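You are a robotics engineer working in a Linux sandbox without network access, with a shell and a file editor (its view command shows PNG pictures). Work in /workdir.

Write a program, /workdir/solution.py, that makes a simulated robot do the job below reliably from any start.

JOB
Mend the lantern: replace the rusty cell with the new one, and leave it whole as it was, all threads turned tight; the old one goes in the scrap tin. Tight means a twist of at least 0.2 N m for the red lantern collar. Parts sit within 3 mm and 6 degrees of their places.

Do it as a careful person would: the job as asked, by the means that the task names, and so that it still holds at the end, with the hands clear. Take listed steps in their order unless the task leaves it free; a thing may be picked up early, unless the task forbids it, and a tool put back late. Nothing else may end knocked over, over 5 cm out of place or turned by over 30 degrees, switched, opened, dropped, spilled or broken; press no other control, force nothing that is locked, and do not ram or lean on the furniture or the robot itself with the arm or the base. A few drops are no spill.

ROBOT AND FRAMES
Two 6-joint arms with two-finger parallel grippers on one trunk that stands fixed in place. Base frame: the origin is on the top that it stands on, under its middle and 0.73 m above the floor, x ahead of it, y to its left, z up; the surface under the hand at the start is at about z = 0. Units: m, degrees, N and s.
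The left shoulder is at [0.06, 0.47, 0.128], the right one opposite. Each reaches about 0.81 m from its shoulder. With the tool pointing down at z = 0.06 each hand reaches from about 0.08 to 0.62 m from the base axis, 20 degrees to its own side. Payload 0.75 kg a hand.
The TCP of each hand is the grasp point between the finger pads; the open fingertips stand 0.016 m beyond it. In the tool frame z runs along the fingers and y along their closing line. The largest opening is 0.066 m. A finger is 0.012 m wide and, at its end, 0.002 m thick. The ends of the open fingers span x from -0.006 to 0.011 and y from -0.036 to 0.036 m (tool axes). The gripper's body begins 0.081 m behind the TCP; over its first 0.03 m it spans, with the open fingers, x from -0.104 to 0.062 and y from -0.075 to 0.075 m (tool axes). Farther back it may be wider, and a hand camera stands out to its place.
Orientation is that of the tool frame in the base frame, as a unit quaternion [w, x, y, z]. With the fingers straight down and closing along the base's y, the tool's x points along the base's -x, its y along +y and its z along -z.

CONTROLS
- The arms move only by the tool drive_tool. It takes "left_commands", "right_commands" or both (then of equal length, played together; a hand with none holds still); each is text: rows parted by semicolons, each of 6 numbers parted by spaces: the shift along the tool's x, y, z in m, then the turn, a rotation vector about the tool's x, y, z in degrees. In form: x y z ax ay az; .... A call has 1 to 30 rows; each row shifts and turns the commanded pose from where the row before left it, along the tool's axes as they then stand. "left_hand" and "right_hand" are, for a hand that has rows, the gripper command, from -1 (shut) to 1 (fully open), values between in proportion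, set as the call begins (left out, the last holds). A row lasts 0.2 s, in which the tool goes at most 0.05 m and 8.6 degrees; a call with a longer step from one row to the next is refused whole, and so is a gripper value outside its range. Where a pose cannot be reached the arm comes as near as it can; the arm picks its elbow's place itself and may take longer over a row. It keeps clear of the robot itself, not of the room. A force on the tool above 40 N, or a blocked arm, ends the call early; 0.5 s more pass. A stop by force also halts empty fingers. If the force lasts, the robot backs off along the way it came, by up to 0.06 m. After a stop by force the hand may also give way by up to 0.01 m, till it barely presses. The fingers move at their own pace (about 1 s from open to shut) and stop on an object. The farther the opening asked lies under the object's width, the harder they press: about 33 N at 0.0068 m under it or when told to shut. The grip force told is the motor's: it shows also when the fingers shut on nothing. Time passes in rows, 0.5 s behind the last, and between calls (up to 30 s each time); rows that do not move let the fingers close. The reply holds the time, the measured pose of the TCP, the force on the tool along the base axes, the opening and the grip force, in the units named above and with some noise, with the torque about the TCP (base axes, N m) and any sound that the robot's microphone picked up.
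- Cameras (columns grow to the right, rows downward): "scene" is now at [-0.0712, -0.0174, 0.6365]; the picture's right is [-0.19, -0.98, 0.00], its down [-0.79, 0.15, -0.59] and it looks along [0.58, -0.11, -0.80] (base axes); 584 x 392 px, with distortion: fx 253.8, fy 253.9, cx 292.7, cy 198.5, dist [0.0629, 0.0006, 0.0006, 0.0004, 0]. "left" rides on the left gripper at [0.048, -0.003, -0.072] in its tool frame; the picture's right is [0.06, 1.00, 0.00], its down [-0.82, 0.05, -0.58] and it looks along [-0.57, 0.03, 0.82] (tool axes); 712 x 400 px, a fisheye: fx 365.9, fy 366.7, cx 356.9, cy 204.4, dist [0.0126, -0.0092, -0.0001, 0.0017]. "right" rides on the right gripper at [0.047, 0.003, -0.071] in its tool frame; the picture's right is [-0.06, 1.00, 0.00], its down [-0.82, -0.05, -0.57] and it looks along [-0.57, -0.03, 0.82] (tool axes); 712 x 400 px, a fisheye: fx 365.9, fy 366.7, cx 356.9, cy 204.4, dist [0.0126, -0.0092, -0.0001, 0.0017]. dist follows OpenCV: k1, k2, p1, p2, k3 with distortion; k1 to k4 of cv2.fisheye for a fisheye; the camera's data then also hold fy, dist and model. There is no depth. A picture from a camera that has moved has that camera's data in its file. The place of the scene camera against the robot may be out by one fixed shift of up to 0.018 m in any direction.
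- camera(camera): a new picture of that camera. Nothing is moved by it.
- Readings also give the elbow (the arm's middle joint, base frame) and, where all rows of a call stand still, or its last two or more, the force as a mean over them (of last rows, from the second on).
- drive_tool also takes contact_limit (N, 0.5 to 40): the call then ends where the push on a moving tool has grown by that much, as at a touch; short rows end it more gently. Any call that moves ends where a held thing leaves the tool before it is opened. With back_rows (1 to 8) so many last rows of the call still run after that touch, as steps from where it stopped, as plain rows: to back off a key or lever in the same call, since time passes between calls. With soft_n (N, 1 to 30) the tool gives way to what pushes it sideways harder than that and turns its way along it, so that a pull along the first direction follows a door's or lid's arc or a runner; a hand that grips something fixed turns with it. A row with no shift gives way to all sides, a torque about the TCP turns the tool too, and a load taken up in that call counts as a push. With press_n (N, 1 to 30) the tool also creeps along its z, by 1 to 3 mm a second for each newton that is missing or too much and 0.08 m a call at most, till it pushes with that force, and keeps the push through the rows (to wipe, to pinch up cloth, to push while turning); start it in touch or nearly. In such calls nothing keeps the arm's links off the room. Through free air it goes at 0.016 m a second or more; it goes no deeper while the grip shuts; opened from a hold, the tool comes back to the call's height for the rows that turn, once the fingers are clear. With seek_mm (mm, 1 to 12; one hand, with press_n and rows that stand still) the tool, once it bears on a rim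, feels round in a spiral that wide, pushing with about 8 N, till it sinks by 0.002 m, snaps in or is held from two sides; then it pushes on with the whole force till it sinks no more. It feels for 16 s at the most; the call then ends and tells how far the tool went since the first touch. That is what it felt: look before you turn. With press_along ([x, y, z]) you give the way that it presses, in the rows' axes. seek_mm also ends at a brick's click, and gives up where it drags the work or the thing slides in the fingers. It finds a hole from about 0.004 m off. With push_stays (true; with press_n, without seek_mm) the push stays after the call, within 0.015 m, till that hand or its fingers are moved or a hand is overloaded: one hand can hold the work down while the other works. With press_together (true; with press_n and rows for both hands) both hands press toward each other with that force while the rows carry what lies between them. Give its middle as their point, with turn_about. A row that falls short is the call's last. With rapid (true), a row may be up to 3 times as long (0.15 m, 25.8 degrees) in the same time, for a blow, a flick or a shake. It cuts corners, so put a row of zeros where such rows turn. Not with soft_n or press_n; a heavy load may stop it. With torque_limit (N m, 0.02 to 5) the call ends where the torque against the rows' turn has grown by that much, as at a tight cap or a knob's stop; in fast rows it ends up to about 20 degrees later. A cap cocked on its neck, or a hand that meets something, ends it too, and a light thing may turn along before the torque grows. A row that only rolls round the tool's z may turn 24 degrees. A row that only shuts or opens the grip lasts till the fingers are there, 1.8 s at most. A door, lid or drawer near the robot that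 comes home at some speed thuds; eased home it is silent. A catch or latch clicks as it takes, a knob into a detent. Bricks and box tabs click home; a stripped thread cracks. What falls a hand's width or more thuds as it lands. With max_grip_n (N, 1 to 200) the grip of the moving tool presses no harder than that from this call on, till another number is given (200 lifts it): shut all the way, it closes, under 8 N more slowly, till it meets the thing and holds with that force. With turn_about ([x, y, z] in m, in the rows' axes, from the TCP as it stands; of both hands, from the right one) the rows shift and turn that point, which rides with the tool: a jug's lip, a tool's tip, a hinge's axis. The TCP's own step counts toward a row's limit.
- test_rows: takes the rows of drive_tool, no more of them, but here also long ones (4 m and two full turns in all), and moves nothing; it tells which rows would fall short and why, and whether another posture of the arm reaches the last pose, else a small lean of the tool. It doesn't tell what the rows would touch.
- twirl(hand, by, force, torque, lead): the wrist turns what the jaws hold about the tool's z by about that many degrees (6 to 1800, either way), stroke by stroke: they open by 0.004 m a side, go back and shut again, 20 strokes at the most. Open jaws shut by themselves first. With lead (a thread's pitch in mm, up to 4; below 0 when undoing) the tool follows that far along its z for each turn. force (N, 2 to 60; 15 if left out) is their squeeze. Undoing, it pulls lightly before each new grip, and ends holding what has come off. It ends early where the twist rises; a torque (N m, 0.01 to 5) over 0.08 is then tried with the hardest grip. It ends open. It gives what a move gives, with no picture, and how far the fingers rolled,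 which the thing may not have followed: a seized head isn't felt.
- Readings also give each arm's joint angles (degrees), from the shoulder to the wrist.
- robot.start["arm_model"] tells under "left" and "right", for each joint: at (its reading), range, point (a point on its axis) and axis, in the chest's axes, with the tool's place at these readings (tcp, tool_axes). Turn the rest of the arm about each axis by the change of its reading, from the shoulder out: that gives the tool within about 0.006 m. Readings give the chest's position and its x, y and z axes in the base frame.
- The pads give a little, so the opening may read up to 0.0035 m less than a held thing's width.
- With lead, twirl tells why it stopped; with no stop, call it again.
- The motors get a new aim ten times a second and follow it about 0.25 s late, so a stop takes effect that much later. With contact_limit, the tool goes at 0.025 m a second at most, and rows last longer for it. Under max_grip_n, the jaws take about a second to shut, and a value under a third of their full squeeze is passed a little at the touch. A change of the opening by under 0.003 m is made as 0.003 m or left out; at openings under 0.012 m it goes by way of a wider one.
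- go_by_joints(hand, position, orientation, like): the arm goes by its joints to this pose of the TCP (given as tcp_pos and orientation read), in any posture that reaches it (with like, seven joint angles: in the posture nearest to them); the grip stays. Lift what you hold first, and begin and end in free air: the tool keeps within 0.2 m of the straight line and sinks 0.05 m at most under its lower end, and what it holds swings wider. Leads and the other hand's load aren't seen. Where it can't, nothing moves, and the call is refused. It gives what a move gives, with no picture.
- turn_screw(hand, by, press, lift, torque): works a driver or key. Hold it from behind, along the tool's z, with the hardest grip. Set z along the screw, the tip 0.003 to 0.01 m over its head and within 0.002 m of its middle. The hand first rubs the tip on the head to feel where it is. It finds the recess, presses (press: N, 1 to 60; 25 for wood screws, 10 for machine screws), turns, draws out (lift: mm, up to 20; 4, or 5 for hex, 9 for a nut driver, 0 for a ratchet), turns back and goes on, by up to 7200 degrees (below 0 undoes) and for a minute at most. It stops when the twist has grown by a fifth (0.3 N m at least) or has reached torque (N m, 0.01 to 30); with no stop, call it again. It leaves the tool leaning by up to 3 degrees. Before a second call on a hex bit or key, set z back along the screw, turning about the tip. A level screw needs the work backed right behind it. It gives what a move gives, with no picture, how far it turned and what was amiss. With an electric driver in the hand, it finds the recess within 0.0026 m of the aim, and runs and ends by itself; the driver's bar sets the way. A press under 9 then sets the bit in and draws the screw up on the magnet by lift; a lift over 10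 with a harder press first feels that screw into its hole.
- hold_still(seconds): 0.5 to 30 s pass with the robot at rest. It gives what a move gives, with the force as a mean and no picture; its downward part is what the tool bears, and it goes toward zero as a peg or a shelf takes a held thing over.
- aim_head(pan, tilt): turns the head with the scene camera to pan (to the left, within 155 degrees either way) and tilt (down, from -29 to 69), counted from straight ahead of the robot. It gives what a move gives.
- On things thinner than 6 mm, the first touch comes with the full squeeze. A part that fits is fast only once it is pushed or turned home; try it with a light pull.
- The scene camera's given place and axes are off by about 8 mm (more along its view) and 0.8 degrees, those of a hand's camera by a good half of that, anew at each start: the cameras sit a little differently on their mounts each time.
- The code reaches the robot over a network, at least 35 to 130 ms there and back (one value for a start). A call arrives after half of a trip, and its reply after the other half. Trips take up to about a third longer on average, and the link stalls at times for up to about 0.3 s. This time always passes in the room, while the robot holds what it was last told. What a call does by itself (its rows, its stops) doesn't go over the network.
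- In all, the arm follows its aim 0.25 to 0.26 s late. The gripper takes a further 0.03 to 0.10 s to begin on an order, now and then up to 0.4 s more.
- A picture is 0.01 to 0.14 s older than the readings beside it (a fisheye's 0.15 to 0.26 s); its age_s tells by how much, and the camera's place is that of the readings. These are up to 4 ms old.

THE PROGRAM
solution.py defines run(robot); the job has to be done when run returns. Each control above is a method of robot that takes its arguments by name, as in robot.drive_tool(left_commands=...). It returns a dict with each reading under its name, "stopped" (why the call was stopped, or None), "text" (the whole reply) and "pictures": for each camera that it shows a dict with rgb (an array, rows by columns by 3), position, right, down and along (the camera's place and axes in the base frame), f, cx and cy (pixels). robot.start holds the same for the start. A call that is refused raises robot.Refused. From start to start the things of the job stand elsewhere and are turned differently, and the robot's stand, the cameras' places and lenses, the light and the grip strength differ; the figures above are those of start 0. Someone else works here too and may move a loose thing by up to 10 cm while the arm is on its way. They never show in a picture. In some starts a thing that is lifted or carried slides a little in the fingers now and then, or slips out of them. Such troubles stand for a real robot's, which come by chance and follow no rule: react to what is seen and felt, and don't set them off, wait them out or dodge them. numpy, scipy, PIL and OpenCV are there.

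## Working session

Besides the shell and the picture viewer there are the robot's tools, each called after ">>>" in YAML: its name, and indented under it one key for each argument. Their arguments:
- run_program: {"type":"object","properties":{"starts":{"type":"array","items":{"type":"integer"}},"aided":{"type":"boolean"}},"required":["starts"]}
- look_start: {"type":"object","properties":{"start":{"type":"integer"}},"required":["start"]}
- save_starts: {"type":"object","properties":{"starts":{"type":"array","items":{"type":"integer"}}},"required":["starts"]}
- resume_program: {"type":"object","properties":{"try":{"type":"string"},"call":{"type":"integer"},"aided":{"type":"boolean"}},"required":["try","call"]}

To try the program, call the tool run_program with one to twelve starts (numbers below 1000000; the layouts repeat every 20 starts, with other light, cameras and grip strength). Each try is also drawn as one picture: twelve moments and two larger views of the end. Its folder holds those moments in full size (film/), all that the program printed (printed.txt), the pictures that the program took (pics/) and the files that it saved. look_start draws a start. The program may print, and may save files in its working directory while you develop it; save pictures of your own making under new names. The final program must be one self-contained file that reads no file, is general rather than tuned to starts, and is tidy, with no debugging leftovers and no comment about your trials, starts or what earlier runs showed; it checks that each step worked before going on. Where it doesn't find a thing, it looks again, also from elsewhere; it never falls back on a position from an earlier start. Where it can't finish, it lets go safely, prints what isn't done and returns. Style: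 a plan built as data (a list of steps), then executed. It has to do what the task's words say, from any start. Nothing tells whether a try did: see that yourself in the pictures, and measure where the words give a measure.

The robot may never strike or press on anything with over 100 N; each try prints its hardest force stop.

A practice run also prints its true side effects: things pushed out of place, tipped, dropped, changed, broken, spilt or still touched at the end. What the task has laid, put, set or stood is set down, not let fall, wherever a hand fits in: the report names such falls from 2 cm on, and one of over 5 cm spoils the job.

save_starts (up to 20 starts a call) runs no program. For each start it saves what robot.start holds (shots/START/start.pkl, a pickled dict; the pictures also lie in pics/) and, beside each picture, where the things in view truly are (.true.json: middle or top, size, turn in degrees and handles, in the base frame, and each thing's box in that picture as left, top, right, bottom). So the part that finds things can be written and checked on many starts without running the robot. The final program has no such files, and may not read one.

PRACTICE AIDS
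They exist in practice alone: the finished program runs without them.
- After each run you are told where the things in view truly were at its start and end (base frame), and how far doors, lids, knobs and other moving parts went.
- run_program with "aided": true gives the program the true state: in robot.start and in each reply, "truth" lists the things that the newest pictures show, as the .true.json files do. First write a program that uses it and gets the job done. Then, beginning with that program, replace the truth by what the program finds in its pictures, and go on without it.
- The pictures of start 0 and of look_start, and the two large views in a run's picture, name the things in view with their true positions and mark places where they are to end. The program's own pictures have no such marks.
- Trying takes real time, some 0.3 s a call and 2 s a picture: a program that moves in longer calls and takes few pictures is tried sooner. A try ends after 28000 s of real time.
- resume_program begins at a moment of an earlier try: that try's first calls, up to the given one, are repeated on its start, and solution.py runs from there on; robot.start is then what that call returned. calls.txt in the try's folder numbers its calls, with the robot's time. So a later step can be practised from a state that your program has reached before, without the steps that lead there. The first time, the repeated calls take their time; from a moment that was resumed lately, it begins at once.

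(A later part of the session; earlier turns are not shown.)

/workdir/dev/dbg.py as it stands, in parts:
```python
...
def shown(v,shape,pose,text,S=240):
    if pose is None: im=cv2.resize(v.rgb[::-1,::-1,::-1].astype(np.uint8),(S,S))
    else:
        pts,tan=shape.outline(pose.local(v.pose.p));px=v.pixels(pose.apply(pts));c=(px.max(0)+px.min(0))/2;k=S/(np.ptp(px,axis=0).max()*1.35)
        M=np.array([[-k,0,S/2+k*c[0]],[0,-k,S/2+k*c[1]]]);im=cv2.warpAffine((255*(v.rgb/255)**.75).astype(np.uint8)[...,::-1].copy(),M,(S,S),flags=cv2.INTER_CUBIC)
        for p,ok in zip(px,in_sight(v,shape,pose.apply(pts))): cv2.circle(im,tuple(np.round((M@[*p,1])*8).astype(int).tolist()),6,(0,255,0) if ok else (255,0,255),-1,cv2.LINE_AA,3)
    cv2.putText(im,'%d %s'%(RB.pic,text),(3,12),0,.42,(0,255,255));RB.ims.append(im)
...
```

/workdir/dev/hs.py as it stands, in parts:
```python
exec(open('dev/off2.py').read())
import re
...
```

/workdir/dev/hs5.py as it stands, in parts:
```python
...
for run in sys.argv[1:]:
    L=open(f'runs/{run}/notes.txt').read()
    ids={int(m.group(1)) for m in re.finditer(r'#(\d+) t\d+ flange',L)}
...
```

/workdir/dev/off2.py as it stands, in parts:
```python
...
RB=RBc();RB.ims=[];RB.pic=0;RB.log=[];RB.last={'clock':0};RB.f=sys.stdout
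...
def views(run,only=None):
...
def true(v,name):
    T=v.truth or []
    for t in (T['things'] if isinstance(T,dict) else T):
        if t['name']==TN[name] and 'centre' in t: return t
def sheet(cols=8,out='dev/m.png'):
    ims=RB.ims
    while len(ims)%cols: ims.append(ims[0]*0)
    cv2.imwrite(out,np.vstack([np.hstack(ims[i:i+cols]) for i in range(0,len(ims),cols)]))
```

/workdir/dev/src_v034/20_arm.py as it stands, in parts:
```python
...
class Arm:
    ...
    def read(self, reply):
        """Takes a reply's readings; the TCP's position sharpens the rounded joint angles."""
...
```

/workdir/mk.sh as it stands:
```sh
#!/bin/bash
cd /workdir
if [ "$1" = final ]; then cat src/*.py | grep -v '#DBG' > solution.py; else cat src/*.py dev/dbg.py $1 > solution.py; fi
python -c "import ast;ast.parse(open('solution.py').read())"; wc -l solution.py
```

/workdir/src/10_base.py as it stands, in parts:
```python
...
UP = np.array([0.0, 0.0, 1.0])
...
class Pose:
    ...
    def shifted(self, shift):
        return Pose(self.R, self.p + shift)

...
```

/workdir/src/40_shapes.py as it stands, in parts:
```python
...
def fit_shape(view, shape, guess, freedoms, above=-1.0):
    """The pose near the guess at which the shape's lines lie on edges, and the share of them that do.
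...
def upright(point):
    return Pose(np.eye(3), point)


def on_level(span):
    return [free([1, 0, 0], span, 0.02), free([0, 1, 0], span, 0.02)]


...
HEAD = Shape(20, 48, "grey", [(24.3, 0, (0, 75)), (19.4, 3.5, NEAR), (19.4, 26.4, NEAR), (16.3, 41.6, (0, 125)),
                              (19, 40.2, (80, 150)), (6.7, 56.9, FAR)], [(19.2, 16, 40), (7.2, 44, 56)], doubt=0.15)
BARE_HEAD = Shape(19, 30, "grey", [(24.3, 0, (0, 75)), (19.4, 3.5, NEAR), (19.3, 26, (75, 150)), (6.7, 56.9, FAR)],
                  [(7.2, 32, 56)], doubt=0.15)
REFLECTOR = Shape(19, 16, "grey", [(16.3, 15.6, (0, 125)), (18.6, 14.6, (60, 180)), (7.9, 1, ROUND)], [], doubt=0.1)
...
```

>>> run_program:
  starts: [101,102,108,109,110,111,112,113]
  aided: true

```text
start 101: the program ran to its end; ended at 942 s after 693 calls; force stops 0; side effects: none; picture: runs/035_start101/film.png
truly, at the start (base frame, m): cell middle [0.332, -0.04, 0.035], turned 100.0 degrees; white light head middle [0.33, 0.11, 0.085], turned -90.0 degrees; silver reflector middle [0.33, 0.11, 0.09], turned -90.0 degrees; clear lantern globe middle [0.33, 0.11, 0.092], turned -90.0 degrees; red lantern collar middle [0.33, 0.11, 0.059], turned -90.0 degrees; scrap tin top [0.265, -0.185, 0.004], turned -78.0 degrees; red lantern foot middle [0.329, 0.11, 0.028], turned -90.0 degrees; scrap tin middle [0.265, -0.185, 0.02], turned -78.0 degrees; leaflet middle [0.59, 0.196, 0.133], turned -74.0 degrees; porcelain fuse cover middle [0.38, -0.41, 0.016], turned -86.0 degrees; brown switch dome middle [0.49, -0.385, 0.013], turned -90.0 degrees; red cartridge fuse middle [0.275, -0.418, 0.011], turned -86.0 degrees
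truly, at the end (base frame, m): white light head middle [0.331, 0.108, 0.085], turned -68.0 degrees; silver reflector middle [0.332, 0.108, 0.09], turned -73.0 degrees; clear lantern globe middle [0.332, 0.109, 0.092], turned -87.0 degrees; red lantern collar middle [0.18, 0.362, 0.021], turned 109.0 degrees; rusty cell middle [0.266, -0.184, 0.039], turned -125.0 degrees; scrap tin top [0.265, -0.185, 0.004], turned -78.0 degrees; porcelain fuse cover middle [0.38, -0.41, 0.016], turned -86.0 degrees; porcelain fuse cover middle [0.38, -0.48, 0.016], turned -88.0 degrees; red cartridge fuse middle [0.275, -0.418, 0.011], turned -86.0 degrees; blue cartridge fuse middle [0.275, -0.484, 0.011], turned -87.0 degrees; porcelain fuse cover middle [0.38, -0.55, 0.016], turned -93.0 degrees; yellow cartridge fuse middle [0.275, -0.55, 0.011], turned -95.0 degrees; brown switch dome middle [0.49, -0.385, 0.013], turned -90.0 degrees; porcelain tumbler switch middle [0.49, -0.47, 0.02], turned -90.0 degrees; porcelain tumbler switch middle [0.49, -0.55, 0.02], turned -90.0 degrees; scrap tin middle [0.265, -0.185, 0.02], turned -78.0 degrees
Mishap: dev slip.
Mishap: dev slip.
Mishap: dev slip.
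Stopped: the collar is out of reach. Not done: put the collar back; screw the collar tight; take the hands away.

start 102: the program ran to its end; ended at 1781 s after 1224 calls; force stops 0; side effects: none; picture: runs/035_start102/film.png
truly, at the start (base frame, m): cell middle [0.247, 0.079, 0.035], turned 69.0 degrees; white light head middle [0.28, 0.16, 0.085], turned -90.0 degrees; silver reflector middle [0.28, 0.16, 0.09], turned -90.0 degrees; clear lantern globe middle [0.28, 0.16, 0.092], turned -90.0 degrees; red lantern collar middle [0.28, 0.16, 0.059], turned -90.0 degrees; scrap tin top [0.302, -0.131, 0.004], turned -88.0 degrees; porcelain fuse cover middle [0.33, -0.5, 0.016], turned -93.0 degrees; porcelain fuse cover middle [0.33, -0.43, 0.016], turned -88.0 degrees; porcelain tumbler switch middle [0.44, -0.5, 0.02], turned -90.0 degrees; porcelain tumbler switch middle [0.44, -0.42, 0.02], turned -90.0 degrees; porcelain fuse cover middle [0.33, -0.36, 0.016], turned -86.0 degrees; brown switch dome middle [0.44, -0.335, 0.013], turned -90.0 degrees; yellow cartridge fuse middle [0.225, -0.5, 0.011], turned -95.0 degrees; blue cartridge fuse middle [0.225, -0.434, 0.011], turned -87.0 degrees; red cartridge fuse middle [0.225, -0.368, 0.011], turned -86.0 degrees; red lantern foot middle [0.279, 0.16, 0.028], turned -90.0 degrees
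truly, at the end (base frame, m): white light head middle [0.279, 0.159, 0.085], turned 114.0 degrees; silver reflector middle [0.064, 0.153, 0.008], turned 152.0 degrees; clear lantern globe middle [0.28, 0.159, 0.092], turned -85.0 degrees; red lantern collar middle [0.28, 0.159, 0.071], turned 100.0 degrees; rusty cell middle [0.302, -0.13, 0.039], turned 88.0 degrees; scrap tin top [0.302, -0.131, 0.004], turned -88.0 degrees; porcelain fuse cover middle [0.33, -0.43, 0.016], turned -88.0 degrees; porcelain fuse cover middle [0.33, -0.36, 0.016], turned -86.0 degrees; porcelain fuse cover middle [0.33, -0.5, 0.016], turned -93.0 degrees; blue cartridge fuse middle [0.225, -0.434, 0.011], turned -87.0 degrees; red cartridge fuse middle [0.225, -0.368, 0.011], turned -86.0 degrees; yellow cartridge fuse middle [0.225, -0.5, 0.011], turned -95.0 degrees; porcelain tumbler switch middle [0.44, -0.42, 0.02], turned -90.0 degrees; brown switch dome middle [0.44, -0.335, 0.013], turned -90.0 degrees; porcelain tumbler switch middle [0.44, -0.5, 0.02], turned -90.0 degrees; red lantern foot middle [0.279, 0.159, 0.028], turned -90.0 degrees
Mishap: dev slip.
Mishap: dev slip.
Mishap: the left arm was stopped in row 4 (left hand): the held thing left the tool.
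Mishap: dev slip.
Mishap: dev slip.
Mishap: something stands where the rusty cell was to go.
Mishap: dev slip.
Stopped: the collar is not to be found. Not done: put the collar back; screw the collar tight; take the hands away.

start 108: the program ran to its end; ended at 454 s after 342 calls; force stops 0; side effects: lantern globe on the floor; picture: runs/035_start108/film.png
truly, at the start (base frame, m): cell middle [0.246, -0.037, 0.035], turned 122.0 degrees; white light head middle [0.33, 0.01, 0.085], turned -90.0 degrees; silver reflector middle [0.33, 0.01, 0.09], turned -90.0 degrees; clear lantern globe middle [0.33, 0.01, 0.092], turned -90.0 degrees; red lantern collar middle [0.33, 0.01, 0.059], turned -90.0 degrees; scrap tin top [0.292, -0.229, 0.004], turned -176.0 degrees; scrap tin middle [0.292, -0.229, 0.02], turned -176.0 degrees; red lantern foot middle [0.329, 0.01, 0.028], turned -90.0 degrees; leaflet middle [0.59, -0.006, 0.133], turned -70.0 degrees; porcelain fuse cover middle [0.38, -0.51, 0.016], turned -86.0 degrees; brown switch dome middle [0.49, -0.485, 0.013], turned -90.0 degrees; red cartridge fuse middle [0.275, -0.518, 0.011], turned -86.0 degrees; porcelain fuse cover middle [0.38, -0.58, 0.016], turned -88.0 degrees; porcelain tumbler switch middle [0.49, -0.57, 0.02], turned -90.0 degrees; blue cartridge fuse middle [0.275, -0.584, 0.011], turned -87.0 degrees
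truly, at the end (base frame, m): cell middle [0.246, -0.037, 0.035], turned 122.0 degrees; white light head middle [0.331, 0.009, 0.085], turned -89.0 degrees; silver reflector middle [0.331, 0.009, 0.09], turned -89.0 degrees; red lantern collar middle [0.247, 0.177, 0.021], turned 85.0 degrees; scrap tin top [0.292, -0.229, 0.004], turned -176.0 degrees; porcelain fuse cover middle [0.38, -0.51, 0.016], turned -86.0 degrees; red cartridge fuse middle [0.275, -0.518, 0.011], turned -86.0 degrees; porcelain fuse cover middle [0.38, -0.58, 0.016], turned -88.0 degrees; blue cartridge fuse middle [0.275, -0.584, 0.011], turned -87.0 degrees; brown switch dome middle [0.49, -0.485, 0.013], turned -90.0 degrees; scrap tin middle [0.292, -0.229, 0.02], turned -176.0 degrees; yellow cartridge fuse middle [0.275, -0.65, 0.011], turned -95.0 degrees; porcelain fuse cover middle [0.38, -0.65, 0.016], turned -93.0 degrees; porcelain tumbler switch middle [0.49, -0.57, 0.02], turned -90.0 degrees; porcelain tumbler switch middle [0.49, -0.65, 0.02], turned -90.0 degrees
Mishap: dev slip.
Stopped: the globe is not to be found. Not done: take the globe off; take the light head with its reflector off; put the rusty cell in the scrap tin; put the new cell in; put the light head back; put the reflector back, if it has come off; put the globe back; put the collar back; screw the collar tight; take the hands away.

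start 109: the program ran to its end; ended at 1214 s after 797 calls; force stops 0; side effects: none; picture: runs/035_start109/film.png
truly, at the start (base frame, m): cell middle [0.367, 0.013, 0.035], turned -47.0 degrees; white light head middle [0.33, 0.16, 0.085], turned -90.0 degrees; silver reflector middle [0.33, 0.16, 0.09], turned -90.0 degrees; clear lantern globe middle [0.33, 0.16, 0.092], turned -90.0 degrees; red lantern collar middle [0.33, 0.16, 0.059], turned -90.0 degrees; scrap tin top [0.265, -0.137, 0.004], turned -82.0 degrees; scrap tin middle [0.265, -0.137, 0.02], turned -82.0 degrees; red lantern foot middle [0.329, 0.16, 0.028], turned -90.0 degrees; leaflet middle [0.564, 0.222, 0.133], turned -84.0 degrees; porcelain fuse cover middle [0.38, -0.36, 0.016], turned -86.0 degrees; brown switch dome middle [0.49, -0.335, 0.013], turned -90.0 degrees; red cartridge fuse middle [0.275, -0.368, 0.011], turned -86.0 degrees; porcelain fuse cover middle [0.38, -0.43, 0.016], turned -88.0 degrees
truly, at the end (base frame, m): cell middle [0.367, 0.013, 0.035], turned -47.0 degrees; white light head middle [0.211, 0.21, 0.016], turned 22.0 degrees; silver reflector middle [0.214, 0.02, 0.008], turned -117.0 degrees; clear lantern globe middle [0.256, 0.002, 0.033], turned -82.0 degrees; red lantern collar middle [0.15, 0.016, 0.021], turned 26.0 degrees; rusty cell middle [0.33, 0.16, 0.043], turned -88.0 degrees; scrap tin top [0.265, -0.137, 0.004], turned -82.0 degrees; porcelain fuse cover middle [0.38, -0.43, 0.016], turned -88.0 degrees; porcelain fuse cover middle [0.38, -0.36, 0.016], turned -86.0 degrees; blue cartridge fuse middle [0.275, -0.434, 0.011], turned -87.0 degrees; red cartridge fuse middle [0.275, -0.368, 0.011],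 turned -86.0 degrees; porcelain fuse cover middle [0.38, -0.5, 0.016], turned -93.0 degrees; yellow cartridge fuse middle [0.275, -0.5, 0.011], turned -95.0 degrees; porcelain tumbler switch middle [0.49, -0.42, 0.02], turned -90.0 degrees; brown switch dome middle [0.49, -0.335, 0.013], turned -90.0 degrees; porcelain tumbler switch middle [0.49, -0.5, 0.02], turned -90.0 degrees
Mishap: dev slip.
Mishap: dev slip.
Mishap: dev slip.
Mishap: the fingers did not close on the head.
Stopped: the head is not to be found. Not done: take the light head with its reflector off; put the rusty cell in the scrap tin; put the new cell in; put the light head back; put the reflector back, if it has come off; put the globe back; put the collar back; screw the collar tight; take the hands away.

start 110: the program ran to its end; ended at 1360 s after 1010 calls; force stops 0; side effects: none; picture: runs/035_start110/film.png
truly, at the start (base frame, m): cell middle [0.324, 0.018, 0.035], turned 131.0 degrees; white light head middle [0.28, 0.16, 0.085], turned -90.0 degrees; silver reflector middle [0.28, 0.16, 0.09], turned -90.0 degrees; clear lantern globe middle [0.28, 0.16, 0.092], turned -90.0 degrees; red lantern collar middle [0.28, 0.16, 0.059], turned -90.0 degrees; scrap tin top [0.136, 0.002, 0.004], turned 17.0 degrees; porcelain fuse cover middle [0.33, -0.5, 0.016], turned -93.0 degrees; porcelain fuse cover middle [0.33, -0.43, 0.016], turned -88.0 degrees; porcelain tumbler switch middle [0.44, -0.5, 0.02], turned -90.0 degrees; porcelain tumbler switch middle [0.44, -0.42, 0.02], turned -90.0 degrees; porcelain fuse cover middle [0.33, -0.36, 0.016], turned -86.0 degrees; brown switch dome middle [0.44, -0.335, 0.013], turned -90.0 degrees; yellow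 cartridge fuse middle [0.225, -0.5, 0.011], turned -95.0 degrees; blue cartridge fuse middle [0.225, -0.434, 0.011], turned -87.0 degrees; red cartridge fuse middle [0.225, -0.368, 0.011], turned -86.0 degrees; red lantern foot middle [0.279, 0.16, 0.028], turned -90.0 degrees
truly, at the end (base frame, m): white light head middle [0.28, 0.159, 0.085], turned -96.0 degrees; silver reflector middle [0.279, 0.159, 0.09], turned -90.0 degrees; clear lantern globe middle [0.28, 0.159, 0.092], turned -88.0 degrees; red lantern collar middle [0.28, 0.16, 0.059], turned 93.0 degrees; rusty cell middle [0.135, 0.004, 0.039], turned 25.0 degrees; porcelain fuse cover middle [0.33, -0.43, 0.016], turned -88.0 degrees; porcelain fuse cover middle [0.33, -0.36, 0.016], turned -86.0 degrees; porcelain fuse cover middle [0.33, -0.5, 0.016], turned -93.0 degrees; blue cartridge fuse middle [0.225, -0.434, 0.011], turned -87.0 degrees; red cartridge fuse middle [0.225, -0.368, 0.011], turned -86.0 degrees; porcelain tumbler switch middle [0.44, -0.42, 0.02], turned -90.0 degrees; yellow cartridge fuse middle [0.225, -0.5, 0.011], turned -95.0 degrees; brown switch dome middle [0.44, -0.335, 0.013], turned -90.0 degrees; porcelain tumbler switch middle [0.44, -0.5, 0.02], turned -90.0 degrees; red lantern foot middle [0.28, 0.16, 0.028], turned -91.0 degrees
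Mishap: dev slip.
Mishap: dev slip.
The lantern is mended.

start 111: the program ran to its end; ended at 1668 s after 1061 calls; force stops 0; side effects: none; picture: runs/035_start111/film.png
truly, at the start (base frame, m): cell middle [0.209, -0.103, 0.035], turned -154.0 degrees; white light head middle [0.33, 0.06, 0.085], turned -90.0 degrees; silver reflector middle [0.33, 0.06, 0.09], turned -90.0 degrees; clear lantern globe middle [0.33, 0.06, 0.092], turned -90.0 degrees; red lantern collar middle [0.33, 0.06, 0.059], turned -90.0 degrees; scrap tin top [0.316, -0.158, 0.004], turned 120.0 degrees; red lantern foot middle [0.329, 0.06, 0.028], turned -90.0 degrees; scrap tin middle [0.316, -0.158, 0.02], turned 120.0 degrees; leaflet middle [0.573, 0.103, 0.133], turned -90.0 degrees
truly, at the end (base frame, m): cell middle [0.209, -0.103, 0.035], turned -154.0 degrees; white light head middle [0.315, 0.358, 0.029], turned -45.0 degrees; silver reflector middle [0.315, 0.358, 0.034], turned -45.0 degrees; clear lantern globe middle [0.143, 0.064, 0.033], turned -116.0 degrees; red lantern collar middle [0.255, 0.236, 0.021], turned 91.0 degrees; rusty cell middle [0.158, 0.253, 0.016], turned 145.0 degrees; scrap tin top [0.316, -0.158, 0.004], turned 120.0 degrees; porcelain fuse cover middle [0.38, -0.46, 0.016], turned -86.0 degrees; red cartridge fuse middle [0.275, -0.468, 0.011], turned -86.0 degrees; porcelain fuse cover middle [0.38, -0.53, 0.016], turned -88.0 degrees; blue cartridge fuse middle [0.275, -0.534, 0.011], turned -87.0 degrees; brown switch dome middle [0.49, -0.435, 0.013], turned -90.0 degrees; porcelain fuse cover middle [0.38, -0.6, 0.016], turned -93.0 degrees; yellow cartridge fuse middle [0.275, -0.6, 0.011], turned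 -95.0 degrees; porcelain tumbler switch middle [0.49, -0.52, 0.02], turned -90.0 degrees; porcelain tumbler switch middle [0.49, -0.6, 0.02], turned -90.0 degrees
Mishap: dev slip.
Mishap: the fingers did not close on the rusty cell.
Mishap: something stands where the rusty cell was to go.
Stopped: the rusty cell could not be put in the tin. Not done: put the rusty cell in the scrap tin; put the new cell in; put the light head back; put the reflector back, if it has come off; put the globe back; put the collar back; screw the collar tight; take the hands away.

start 112: the program ran to its end; ended at 1277 s after 911 calls; force stops 0; side effects: none; picture: runs/035_start112/film.png
truly, at the start (base frame, m): cell middle [0.236, -0.071, 0.035], turned 162.0 degrees; white light head middle [0.33, 0.06, 0.085], turned -90.0 degrees; silver reflector middle [0.33, 0.06, 0.09], turned -90.0 degrees; clear lantern globe middle [0.33, 0.06, 0.092], turned -90.0 degrees; red lantern collar middle [0.33, 0.06, 0.059], turned -90.0 degrees; scrap tin top [0.362, -0.115, 0.004], turned -90.0 degrees; scrap tin middle [0.362, -0.115, 0.02], turned -90.0 degrees; red lantern foot middle [0.329, 0.06, 0.028], turned -90.0 degrees; leaflet middle [0.547, -0.022, 0.133], turned -91.0 degrees; porcelain fuse cover middle [0.38, -0.46, 0.016], turned -86.0 degrees; brown switch dome middle [0.49, -0.435, 0.013], turned -90.0 degrees; red cartridge fuse middle [0.275, -0.468, 0.011], turned -86.0 degrees
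truly, at the end (base frame, m): white light head middle [0.331, 0.061, 0.085], turned 13.0 degrees; silver reflector middle [0.401, 0.278, 0.008], turned -177.0 degrees; clear lantern globe middle [0.331, 0.062, 0.092], turned -85.0 degrees; red lantern collar middle [0.331, 0.061, 0.059], turned 60.0 degrees; rusty cell middle [0.362, -0.115, 0.039], turned -142.0 degrees; scrap tin top [0.362, -0.115, 0.004], turned -90.0 degrees; red cartridge fuse middle [0.275, -0.468, 0.011], turned -86.0 degrees; porcelain fuse cover middle [0.38, -0.46, 0.016], turned -86.0 degrees; blue cartridge fuse middle [0.275, -0.534, 0.011], turned -87.0 degrees; porcelain fuse cover middle [0.38, -0.53, 0.016], turned -88.0 degrees; yellow cartridge fuse middle [0.275, -0.6, 0.011], turned -95.0 degrees; porcelain fuse cover middle [0.38, -0.6, 0.016], turned -93.0 degrees; brown switch dome middle [0.49, -0.435, 0.013], turned -90.0 degrees; porcelain tumbler switch middle [0.49, -0.52, 0.02], turned -90.0 degrees; porcelain tumbler switch middle [0.49, -0.6, 0.02], turned -90.0 degrees; scrap tin middle [0.362, -0.115, 0.02], turned -90.0 degrees
Mishap: dev slip.
Mishap: the globe is not where it was.
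The lantern is mended.

start 113: the program ran to its end; ended at 1135 s after 830 calls; force stops 0; side effects: none; picture: runs/035_start113/film.png
truly, at the start (base frame, m): cell middle [0.392, -0.04, 0.035], turned -100.0 degrees; white light head middle [0.33, 0.11, 0.085], turned -90.0 degrees; silver reflector middle [0.33, 0.11, 0.09], turned -90.0 degrees; clear lantern globe middle [0.33, 0.11, 0.092], turned -90.0 degrees; red lantern collar middle [0.33, 0.11, 0.059], turned -90.0 degrees; scrap tin top [0.275, -0.177, 0.004], turned -119.0 degrees; red lantern foot middle [0.329, 0.11, 0.028], turned -90.0 degrees; scrap tin middle [0.275, -0.177, 0.02], turned -119.0 degrees; leaflet middle [0.606, 0.059, 0.133], turned -72.0 degrees; porcelain fuse cover middle [0.38, -0.41, 0.016], turned -86.0 degrees; brown switch dome middle [0.49, -0.385, 0.013], turned -90.0 degrees; red cartridge fuse middle [0.275, -0.418, 0.011], turned -86.0 degrees
truly, at the end (base frame, m): white light head middle [0.33, 0.11, 0.085], turned 46.0 degrees; silver reflector middle [0.329, 0.11, 0.09], turned 50.0 degrees; clear lantern globe middle [0.33, 0.11, 0.092], turned -90.0 degrees; red lantern collar middle [0.33, 0.11, 0.059], turned 84.0 degrees; rusty cell middle [0.276, -0.177, 0.039], turned -112.0 degrees; scrap tin top [0.275, -0.177, 0.004], turned -119.0 degrees; porcelain fuse cover middle [0.38, -0.41, 0.016], turned -86.0 degrees; porcelain fuse cover middle [0.38, -0.48, 0.016], turned -88.0 degrees; red cartridge fuse middle [0.275, -0.418, 0.011], turned -86.0 degrees; blue cartridge fuse middle [0.275, -0.484, 0.011], turned -87.0 degrees; porcelain fuse cover middle [0.38, -0.55, 0.016], turned -93.0 degrees; yellow cartridge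 fuse middle [0.275, -0.55, 0.011], turned -95.0 degrees; brown switch dome middle [0.49, -0.385, 0.013], turned -90.0 degrees; porcelain tumbler switch middle [0.49, -0.47, 0.02], turned -90.0 degrees; porcelain tumbler switch middle [0.49, -0.55, 0.02], turned -90.0 degrees; scrap tin middle [0.275, -0.177, 0.02], turned -119.0 degrees
Mishap: dev slip.
Mishap: dev slip.
The lantern is mended.
```

```bash
cd /workdir && cat > dev/ev.sh <<'E'
#!/bin/bash
# events of one try from a call on: dev/ev.sh 035_start101 FROM [TO]
awk -v a=${2:-0} -v b=${3:-99999} '{n=substr($1,2)+0; if(n>=a&&n<=b)print}' runs/$1/notes.txt | grep -vE " (lower|draw|undo|screw|neck|calib|free\?|flange|\[drive_tool\]) " | sed -E 's/ t[0-9]+ +/ /; s/array\(//g; s/[][()]//g; s/ +/ /g; s/([0-9])\.[0-9]?([ ,]|$)/\1\2/g; s/ ,/,/g' | cut -c1-${W:-140}
E
chmod +x dev/ev.sh; dev/ev.sh 035_start101 | grep -E "DROP|landing|transfer|TROUBLE|TRUE" | tail -24; echo; dev/ev.sh 035_start102 | grep -A70 "DROP head" | head -90
```

```text
#389 transfer rusty cell left lean 0 on the bench 210 40 0
#425 TRUE old 330 111 119 y-78 t0
#425 landing 210 40 0 -70
#429 TRUE old 216 42 125 y-106 t1
#433 TRUE old 214 45 51 y-106 t0
#447 TRUE old 216 45 35 y-106 t0
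#452 transfer rusty cell right lean 10 in the tin 257 -191 0 
#474 TRUE old 216 45 112 y-106 t1
#479 TRUE old 245 -216 129 y-125 t0
#483 TRUE old 265 -185 96 y-125 t2
#508 TRUE old 266 -184 39 y-125 t0
#512 transfer new cell left lean 20 in the lantern 326 104 0
#531 TRUE new 331 -39 115 y100 t1
#536 TRUE new 330 110 111 y111 t1
#565 TRUE new 331 109 43 y112 t0
#569 transfer head left lean 0 in the lantern 326 104 0
#589 TRUE head 331 408 118 y-30 t0 | refl 331 409 123 y-35 t0
#592 TRUE head 329 110 124 y-69 t1 | refl 330 111 129 y-74 t1
#612 TRUE head 331 108 85 y-69 t0 | refl 332 108 90 y-73 t0
#617 transfer globe left lean 0 in the lantern 326 104 0
#641 TRUE globe 196 -34 159 y-109 t1
#644 TRUE globe 330 110 165 y-87 t0
#679 TRUE globe 332 109 92 y-87 t0
#684 TROUBLE the collar is out of reach

#315 DROP head 12/14 8 -135 94
#317 MISHAP dev slip
#322 TRUE head 406 91 19 y16 t101 | refl 414 87 19 y-119 t90
#322 recognise collar 311, 339, 0, 0, 0 0.68
#326 recognise globe 189, 9, 0, 0, 0 0.68
#329 recognise new cell 245, 79, 0, 0, 0 0.91
#334 recognise tin 300, -132, 0, 0, 0 0.70
#339 in seat? head -3 6 56 0.26
#346 recognise head 379, 106, 27, -29, 101 0.60
#349 recognise head 379, 105, 27, -29, 101 0.55
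#352 recognise head 379, 106, 27, -30, 101 0.54
#355 recognise head 379, 105, 27, -29, 101 0.51
#355 turn over head left 0 -29 101 101 -29 7 
#355 turn over head left 0 -29 101 101 -29 7 
#381 closed head 0.0382 22 394 96 32
#384 TRUE head 404 93 93 y10 t102 | refl 416 86 89 y-108 t102
#384 in hand head w 0.0382 at 378 106 98 change -0 0 3 tilt -29 102 0.52
#384 landing 150 180 27 -162
#389 TRUE head 123 172 118 y-116 t100 | refl 110 168 114 y118 t101
#389 in hand head w 0.0382 at 149 180 121 change -0 -0 0 tilt -162 101 0.44
#389 bare? 154 0
#393 TRUE head 125 171 41 y-116 t100 | refl 112 167 37 y117 t101
#393 in hand head w 0.0382 at 150 179 44 change 0 0 -0 tilt -162 100 0.49
#404 put head True -0 -0 -3 tilt -162 101 
#410 TRUE head 123 172 19 y-118 t101 | refl 115 169 19 y107 t90
#410 recognise head 148, 181, 27, -164, 101 0.54
#413 recognise head 151, 180, 27, -164, 101 0.53
#413 turn over head left 0.002 -164 101 12 -164 37
#413 turn over head left 0.002 -164 101 12 -164 37
#432 closed head 0.0374 22 128 173 31
#435 TRUE head 122 174 110 y-116 t101 | refl 64 153 8 y152 t180
#435 in hand head w 0.0374 at 148 182 114 change -3 0 2 tilt -164 100 0.55
#435 landing 150 160 5 -33
#441 TRUE head 155 157 131 y135 t11
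#441 in hand head w 0.0374 at 149 160 101 change 0 -0 -0 tilt -33 11 0.42
#441 bare? 169 7
#445 TRUE head 156 155 52 y135 t11
#445 in hand head w 0.0374 at 154 157 21 change -1 0 3 tilt -35 11 0.42
#448 MISHAP the left arm was stopped in row 4 left hand: the held thing left the tool
#454 TRUE head 168 147 29 y137 t0
#454 recognise collar 310, 339, 0, 0, 0 0.80
#458 recognise globe 189, 9, 0, 0, 0 0.63
#461 recognise new cell 245, 79, 0, 0, 0 0.88
#466 recognise tin 300, -132, 0, 0, 0 0.69
#470 in seat? head -3 7 56 0.28
#477 recognise head 166, 148, -0, 0, 0 0.56
#477 STEP put the rusty cell in the scrap tin
#477 transfer rusty cell left lean 0 on the bench 150 80 0
#481 refine rusty cell 278 160 8 -0 0 0 0.75
#494 closed rusty cell 0.031 22 279 160 74
#513 TRUE old 280 160 120 y-78 t0
#513 in hand rusty cell w 0.031 at 277 161 84 change 0 -0 0 tilt -54 0 0.75
#513 landing 150 80 0 -77
#513 DROP rusty cell 0/13 -1 1 84
#515 MISHAP dev slip
#519 TRUE old 280 160 43 y-76 t0
#519 recognise collar 310, 339, 0, 0, 0 0.79
#523 recognise globe 189, 9, 0, 0, 0 0.69
#526 recognise head 164, 155, 0, 0, 0 0.31
#529 recognise head 165, 147, 0, 0, 0 0.54
#533 recognise new cell 245, 79, 0, 0, 0 0.87
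#538 recognise tin 300, -132, 0, 0, 0 0.74
#543 in seat? rusty cell -0 1 8 0.80
#543 transfer rusty cell left lean 20 on the bench 150 -120 0
#547 refine rusty cell 278 161 8 -0 -0 0 0.91
#559 closed rusty cell 0.0313 22 276 162 74
#578 TRUE old 282 160 121 y-66 t2
#578 in hand rusty cell w 0.0313 at 279 159 85 change -0 0 0 tilt 46 2 0.74
#578 landing 150 -120 0 -81
#581 TRUE old 151 -120 121 y-102 t1
#581 in hand rusty cell w 0.0313 at 150 -120 86 change -0 0 0 tilt -155 0 0.70
```

```bash
cd /workdir && python - <<'E'
import glob,re
for f in sorted(glob.glob('runs/0*/notes.txt')):
    r=int(f[5:8])
    if r not in (10,11,12,13,14,15,16,17,18,21,23,27,34): continue
    ev=[];last='';n=0
    for l in open(f):
        m=re.search(r't(\d+) closed (.*?) 0\.',l)
        if m: last=m.group(2);n+=1;t0=int(m.group(1))
        m=re.search(r't(\d+) in hand (.*?) w .*change \[(.*?)\]',l)
        if m:
            z=float(m.group(3).split()[2])
            if abs(z)>3.5: ev.append('%d:%s slid %.0f(+%ds)'%(n,m.group(2),z,int(m.group(1))-t0))
        if 'MISHAP' in l and ('left the' in l): ev.append('%d:%s OUT(%s)'%(n,last,' '.join(re.findall(r'row \d+',l))))
    print(f[5:-10],n,'; '.join(ev))
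E
```

```text
010_start0 0 
010_start8 0 
011_start0 0 
012_start0 0 
013_start0 0 
014_start6 0 
014_start8 0 
015_start0 0 
015_start16 5 
016_start0 0 
016_start16 6 
016_start3 8 
016_start7 6 
018_start20 9 
018_start21 3 3:head OUT(row 5)
018_start22 9 2:globe slid 6(+13s); 3:head slid 12(+4s)
018_start24 9 
018_start25 9 
018_start26 9 
018_start27 2 
018_start28 9 
018_start29 9 6:new cell slid 5(+4s)
018_start30 8 2:globe slid 11(+12s); 4:rusty cell slid 12(+6s)
018_start31 9 
018_start36 9 
021_start21 9 
021_start27 9 
023_start62 2 
027_start81 10 3:head slid 12(+14s); 6:new cell OUT(row 9)
027_start83 8 
027_start86 9 
027_start88 9 
027_start92 9 4:rusty cell slid 4(+19s)
027_start93 10 
027_start94 11 3:globe slid 5(+27s); 6:rusty cell OUT(row 8)
027_start95 9 
027_start96 9 
027_start97 11 5:rusty cell OUT(row 9); 6:rusty cell OUT(row 11)
027_start98 9 
027_start99 8 
034_start100 9 
034_start101 6 6:new cell OUT(row 12)
034_start102 6 6:new cell OUT(row 12)
034_start103 8 
034_start104 9 
034_start105 9 6:new cell slid 14(+4s)
034_start106 9 1:collar OUT(row 12)
034_start107 9 
```

```bash
cd /workdir && dev/ev.sh 035_start102 | grep -A200 "STEP put the collar back" | grep -v recognise | head -20; dev/ev.sh 035_start102 | grep -c "recognise collar"; echo 108; dev/ev.sh 035_start108 | grep -A4 DROP; echo 109; dev/ev.sh 035_start109 | grep -A45 "DROP head"; echo 111;  dev/ev.sh 035_start111 | grep -A200 "DROP" | grep -vE "recognise (collar|globe|head|tin|new)|in hand|bare|closed" | head -70
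```

```text
#1164 STEP put the collar back
#1168 transfer collar left lean 0 in the lantern 279 159 0 
#1173 refine collar 310 339 0 -0 0 0 0.97
#1186 closed collar 0.0569 22 309 340 30
#1189 TRUE collar 311 341 159 y112 t0
#1189 in hand collar w 0.0569 at 309 340 137 change -0 -0 0 tilt 139 0 0.93
#1190 DROP collar 16/16 -1 -0 142
#1192 MISHAP dev slip
#1197 TRUE collar 280 159 71 y100 t0
#1197 in seat? collar -1 0 51 0.48
#1217 TROUBLE the collar is not to be found
9
108
#261 DROP globe 15/15 -167 43 130
#263 MISHAP dev slip
#268 TRUE globe 129 56 -706 y-136 t92 | collar 247 177 21 y85 t0
#268 recognise collar 251, 181, 0, 0, 0 0.96
#272 TRUE globe 136 63 -706 y-137 t92
109
#545 DROP head 15/21 16 170 99
#547 MISHAP dev slip
#553 TRUE head 321 249 22 y-18 t93 | refl 316 234 20 y17 t100
#553 recognise collar 144, 15, 0, 0, 0 0.95
#556 recognise globe 249, -0, 0, 0, 0 0.65
#559 recognise new cell 361, 10, 0, 0, 0 0.92
#563 recognise tin 258, -141, 0, 0, 0 0.75
#568 in seat? head -6 10 56 0.23
#576 recognise head 327, 271, 24, -114, 91 0.53
#579 recognise head 328, 272, 24, -113, 93 0.48
#582 recognise head 328, 275, 27, -108, 101 0.34
#585 recognise head 327, 271, 24, -112, 93 0.55
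#588 recognise head 328, 271, 24, -113, 90 0.50
#588 turn over head left 0 -113 90 101 -113 12
#588 turn over head left 0 -113 90 101 -113 12
#608 closed head 0.038 26 321 256 35 
#611 TRUE head 322 249 106 y-17 t94 | refl 316 234 103 y27 t103
#611 in hand head w 0.038 at 328 271 107 change 0 -0 0 tilt -112 90 0.39
#611 landing 210 240 27 -96
#616 TRUE head 210 215 116 y14 t104 | refl 214 20 8 y-117 t180
#616 in hand head w 0.038 at 209 240 122 change 0 -0 0 tilt -96 101 0.32
#616 bare? 138 3
#619 TRUE head 210 216 39 y14 t104
#619 in hand head w 0.038 at 209 240 45 change 0 -0 0 tilt -97 101 0.36
#628 put head True 1 -1 -2 tilt -97 100
#634 TRUE head 211 210 16 y22 t111
#634 recognise head 208, 239, 35, -95, 116 0.37
#637 recognise head 206, 236, 34, -95, 113 0.40
#640 recognise head 211, 240, 35, -93, 116 0.33
#648 recognise head 208, 239, 35, -94, 115 0.39
#653 recognise head 476, -425, 7, 172, 17 0.35
#658 recognise head 194, 11, 27, 30, 101 0.15
#662 recognise head 386, -1, 27, 152, 101 0.17
#670 recognise head 206, 236, 34, -95, 113 0.37
#675 recognise head 485, -422, 9, -131, 23 0.44
#678 recognise head 486, -424, 9, -145, 23 0.38
#678 turn over head right 0.002 -131 23 12 -131 1
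#678 turn over head right 0.002 -131 23 12 -131 1
#702 closed head 0.0106 25 480 -427 36
#702 MISHAP the fingers did not close on the head
#710 recognise collar 144, 15, 0, 0, 0 0.94
#713 recognise globe 250, -0, 0, 0, 0 0.66
#718 recognise head 481, -423, 8, 180, 19 0.32
#721 recognise head 480, -425, 9, -135, 22 0.41
#724 recognise head 487, -415, 13, 178, 32 0.24
#732 recognise head 208, 240, 35, -93, 115 0.38
111
#363 DROP rusty cell 5/18 -52 -27 86
#365 MISHAP dev slip
#370 TRUE globe 143 64 33 y-116 t0 | old 191 23 16 y-87 t90
#389 in seat? rusty cell -2 3 8 0.32
#395 in tin? 0.00
#403 recognise rusty cell 155, 22, 16, 3, 90 0.66
#406 recognise rusty cell 157, 22, 16, 3, 90 0.54
#409 recognise rusty cell 223, 26, 16, -176, 90 0.68
#412 recognise rusty cell 154, 22, 16, 3, 90 0.61
#412 turn over rusty cell left 0 3 90 90 -176 18
#412 turn over rusty cell left 0 3 90 90 -176 18
#431 TRUE old 188 22 97 y-87 t90
#431 landing 150 180 16 -32
#436 TRUE old 123 196 105 y56 t88
#439 TRUE old 126 197 35 y56 t88
#447 put rusty cell True 0 -1 -1 tilt 147 90
#453 TRUE old 124 194 16 y57 t90
#453 recognise rusty cell 149, 177, 16, 147, 90 0.68
#456 recognise rusty cell 89, 216, 22, -33, 95 0.54
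#456 turn over rusty cell left 0 -33 95 90 -33 4
#456 turn over rusty cell left 0 -33 95 90 -33 4
#475 TRUE old 122 195 99 y58 t90
#475 landing 150 180 16 17
#478 TRUE old 184 186 107 y108 t91
#481 TRUE old 187 186 38 y109 t91
#490 put rusty cell True 1 -1 -3 tilt 17 89
#496 TRUE old 187 187 16 y109 t90
#496 recognise rusty cell 150, 176, 16, 18, 90 0.53
#500 recognise rusty cell 148, 176, 16, 18, 90 0.53
#500 turn over rusty cell left 0.002 18 90 12 18 32 
#500 turn over rusty cell left 0.002 18 90 12 18 32 
#522 TRUE old 187 186 95 y109 t90
#522 landing 150 180 3 -32
#527 TRUE old 156 175 127 y27 t12
#530 TRUE old 159 173 62 y27 t12
#541 put rusty cell True 1 -3 -2 tilt -30 11
#547 TRUE old 154 175 35 y26 t0
#547 recognise rusty cell 150, 179, 63, -65, 143 0.60
#550 recognise rusty cell 151, 177, 61, -72, 139 0.54
#550 turn over rusty cell left 0.002 -72 139 90 -72 17
#550 turn over rusty cell left 0.002 -72 139 90 -72 17
#573 MISHAP the fingers did not close on the rusty cell
#578 TRUE old 152 180 35 y30 t0
#588 recognise rusty cell 149, 183, 63, -67, 143 0.58
#591 recognise rusty cell 149, 181, 70, 0, 180 0.59
#603 recognise rusty cell 149, 181, 70, 0, 180 0.61
#606 recognise rusty cell 149, 181, 70, 0, 180 0.62
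#606 turn over rusty cell left 0.002 0 180 90 -0 38
#606 turn over rusty cell left 0.002 0 180 90 -0 38
#630 TRUE old 152 181 120 y30 t0
#630 landing 150 180 16 17
#635 TRUE old 181 188 104 y106 t90
#635 MISHAP something stands where the rusty cell was to go
#635 landing 170 280 16 -125
#640 TRUE old 157 255 106 y-3 t115
#644 TRUE old 156 254 35 y-4 t115
#649 put rusty cell True -1 -0 7 tilt -125 89
#655 TRUE old 156 251 16 y-34 t90
#665 recognise rusty cell 171, 280, 16, -123, 90 0.56
#668 recognise rusty cell 170, 279, 16, -123, 90 0.67
#680 recognise rusty cell 171, 280, 16, -123, 90 0.58
#683 recognise rusty cell 170, 279, 16, -123, 90 0.69
#683 turn over rusty cell left 0.002 -123 90 12 56 46 
#683 turn over rusty cell left 0.002 -123 90 12 56 46 
#702 TRUE old 153 250 99 y-34 t90
#702 landing 350 200 3 -43
#706 TRUE old 348 201 127 y-83 t168
#709 TRUE old 348 202 56 y-84 t168
#717 put rusty cell True 0 -0 -2 tilt 134 12
#724 TRUE old 345 206 35 y-84 t162
```

```bash
cd /workdir && cat dev/res.py; cat > /tmp/a.py <<'E'
exec(open('dev/off2.py').read())
import re
ims=[]
for run in sorted(glob.glob('runs/03[45]*')):
    run=run[5:];L=open(f'runs/{run}/notes.txt').read()
    M={int(m.group(1)):np.array(m.group(3).replace(',',' ').split(),float)/1000 for m in re.finditer(r'#(\d+) t\d+ (refine head \[)(.*?)\]',L)}
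    out=[]
    for v in views(run,set(M)):
        h,r=true(v,'head'),true(v,'refl')
        if h is None: continue
        on=r is not None and np.linalg.norm(np.array(h['centre'])-r['centre'])<.01
        p=upright(M[v.i]);s=[fit_shape(v,sh,p,on_level(.004))[1] for sh in (HEAD,BARE_HEAD)]
        rr=fit_shape(v,REFLECTOR,p.shifted(.026*UP),on_level(.002))[1]
        out.append('%s %.2f/%.2f/%.2f'%('on ' if on else 'OFF',*s,rr))
        if not on or len(RB.ims)<10: shown(v,HEAD if on else BARE_HEAD,p,out[-1])
    print(run,' | '.join(out))
sheet(6)
E
python /tmp/a.py
```

```text
import sys,pickle,base64,subprocess
run,call=sys.argv[1],int(sys.argv[2]);C=pickle.load(open(f'runs/{run}/checkpoints.pkl','rb'))
call=max(c for c in C if c<=call);st=dict(C[call],call=call);st['start'].pop('truth',None)
open('dev/resume_state.py','w').write("\nimport base64\nRESUME=pickle.loads(base64.b64decode(%r))\n"%base64.b64encode(pickle.dumps(st))+''.join(open(f).read() for f in sys.argv[3:]))
subprocess.run(['./mk.sh','dev/resume_state.py']);print('resume',run,'call',call,'step',st['index'])
034_start100 on  0.84/0.70/0.52 | on  0.61/0.59/0.57 | on  0.68/0.61/0.58 | on  0.81/0.69/0.54
034_start101 on  0.81/0.66/0.42 | on  0.62/0.50/0.63
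034_start102 on  0.62/0.51/0.44 | on  0.48/0.57/0.61
034_start103 on  0.73/0.70/0.52 | on  0.65/0.57/0.56 | on  0.73/0.62/0.67 | on  0.69/0.73/0.44
034_start104 on  0.50/0.65/0.38 | on  0.62/0.65/0.63 | on  0.57/0.65/0.35 | on  0.59/0.73/0.43
034_start105 on  0.84/0.76/0.51 | on  0.74/0.64/0.68 | on  0.68/0.68/0.62 | on  0.76/0.65/0.52
034_start106 on  0.72/0.68/0.51 | on  0.58/0.65/0.60 | on  0.54/0.62/0.57 | on  0.75/0.70/0.39
034_start107 on  0.79/0.61/0.55 | on  0.75/0.66/0.64 | on  0.73/0.69/0.58 | on  0.68/0.62/0.54
035_start101 on  0.57/0.73/0.52 | on  0.62/0.69/0.49 | on  0.52/0.59/0.50 | on  0.49/0.59/0.49 | on  0.57/0.68/0.45
035_start102 on  0.42/0.61/0.51 | OFF 0.42/0.61/0.40 | OFF 0.55/0.82/0.29Traceback (most recent call last):
  File "/tmp/a.py", line 12, in <module>
    p=upright(M[v.i]);s=[fit_shape(v,sh,p,on_level(.004))[1] for sh in (HEAD,BARE_HEAD)]
              ~^^^^^
KeyError: 8
```

View /workdir/dev/m.png

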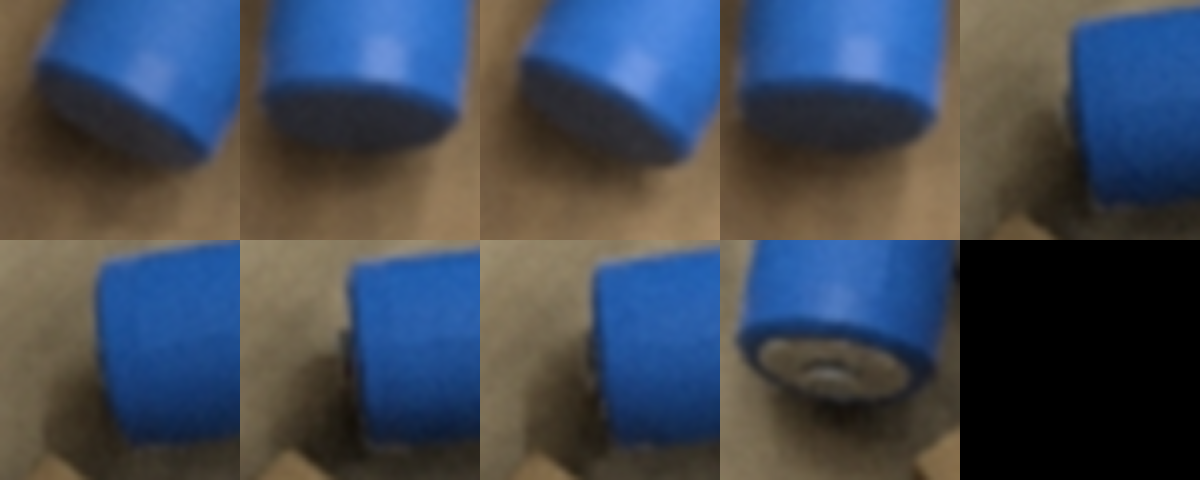

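```bash
cd /workdir; ls; wc -l src/*; cat mk.sh
```

```text
dev
mk.sh
pics
runs
shots
solution.py
src
start0
  193 src/10_base.py
  238 src/20_arm.py
  183 src/30_calib.py
  444 src/40_shapes.py
  256 src/50_bench.py
  647 src/60_job.py
 1961 total
#!/bin/bash
cd /workdir
if [ "$1" = final ]; then cat src/*.py | grep -v '#DBG' > solution.py; else cat src/*.py dev/dbg.py $1 > solution.py; fi
python -c "import ast;ast.parse(open('solution.py').read())"; wc -l solution.py
```

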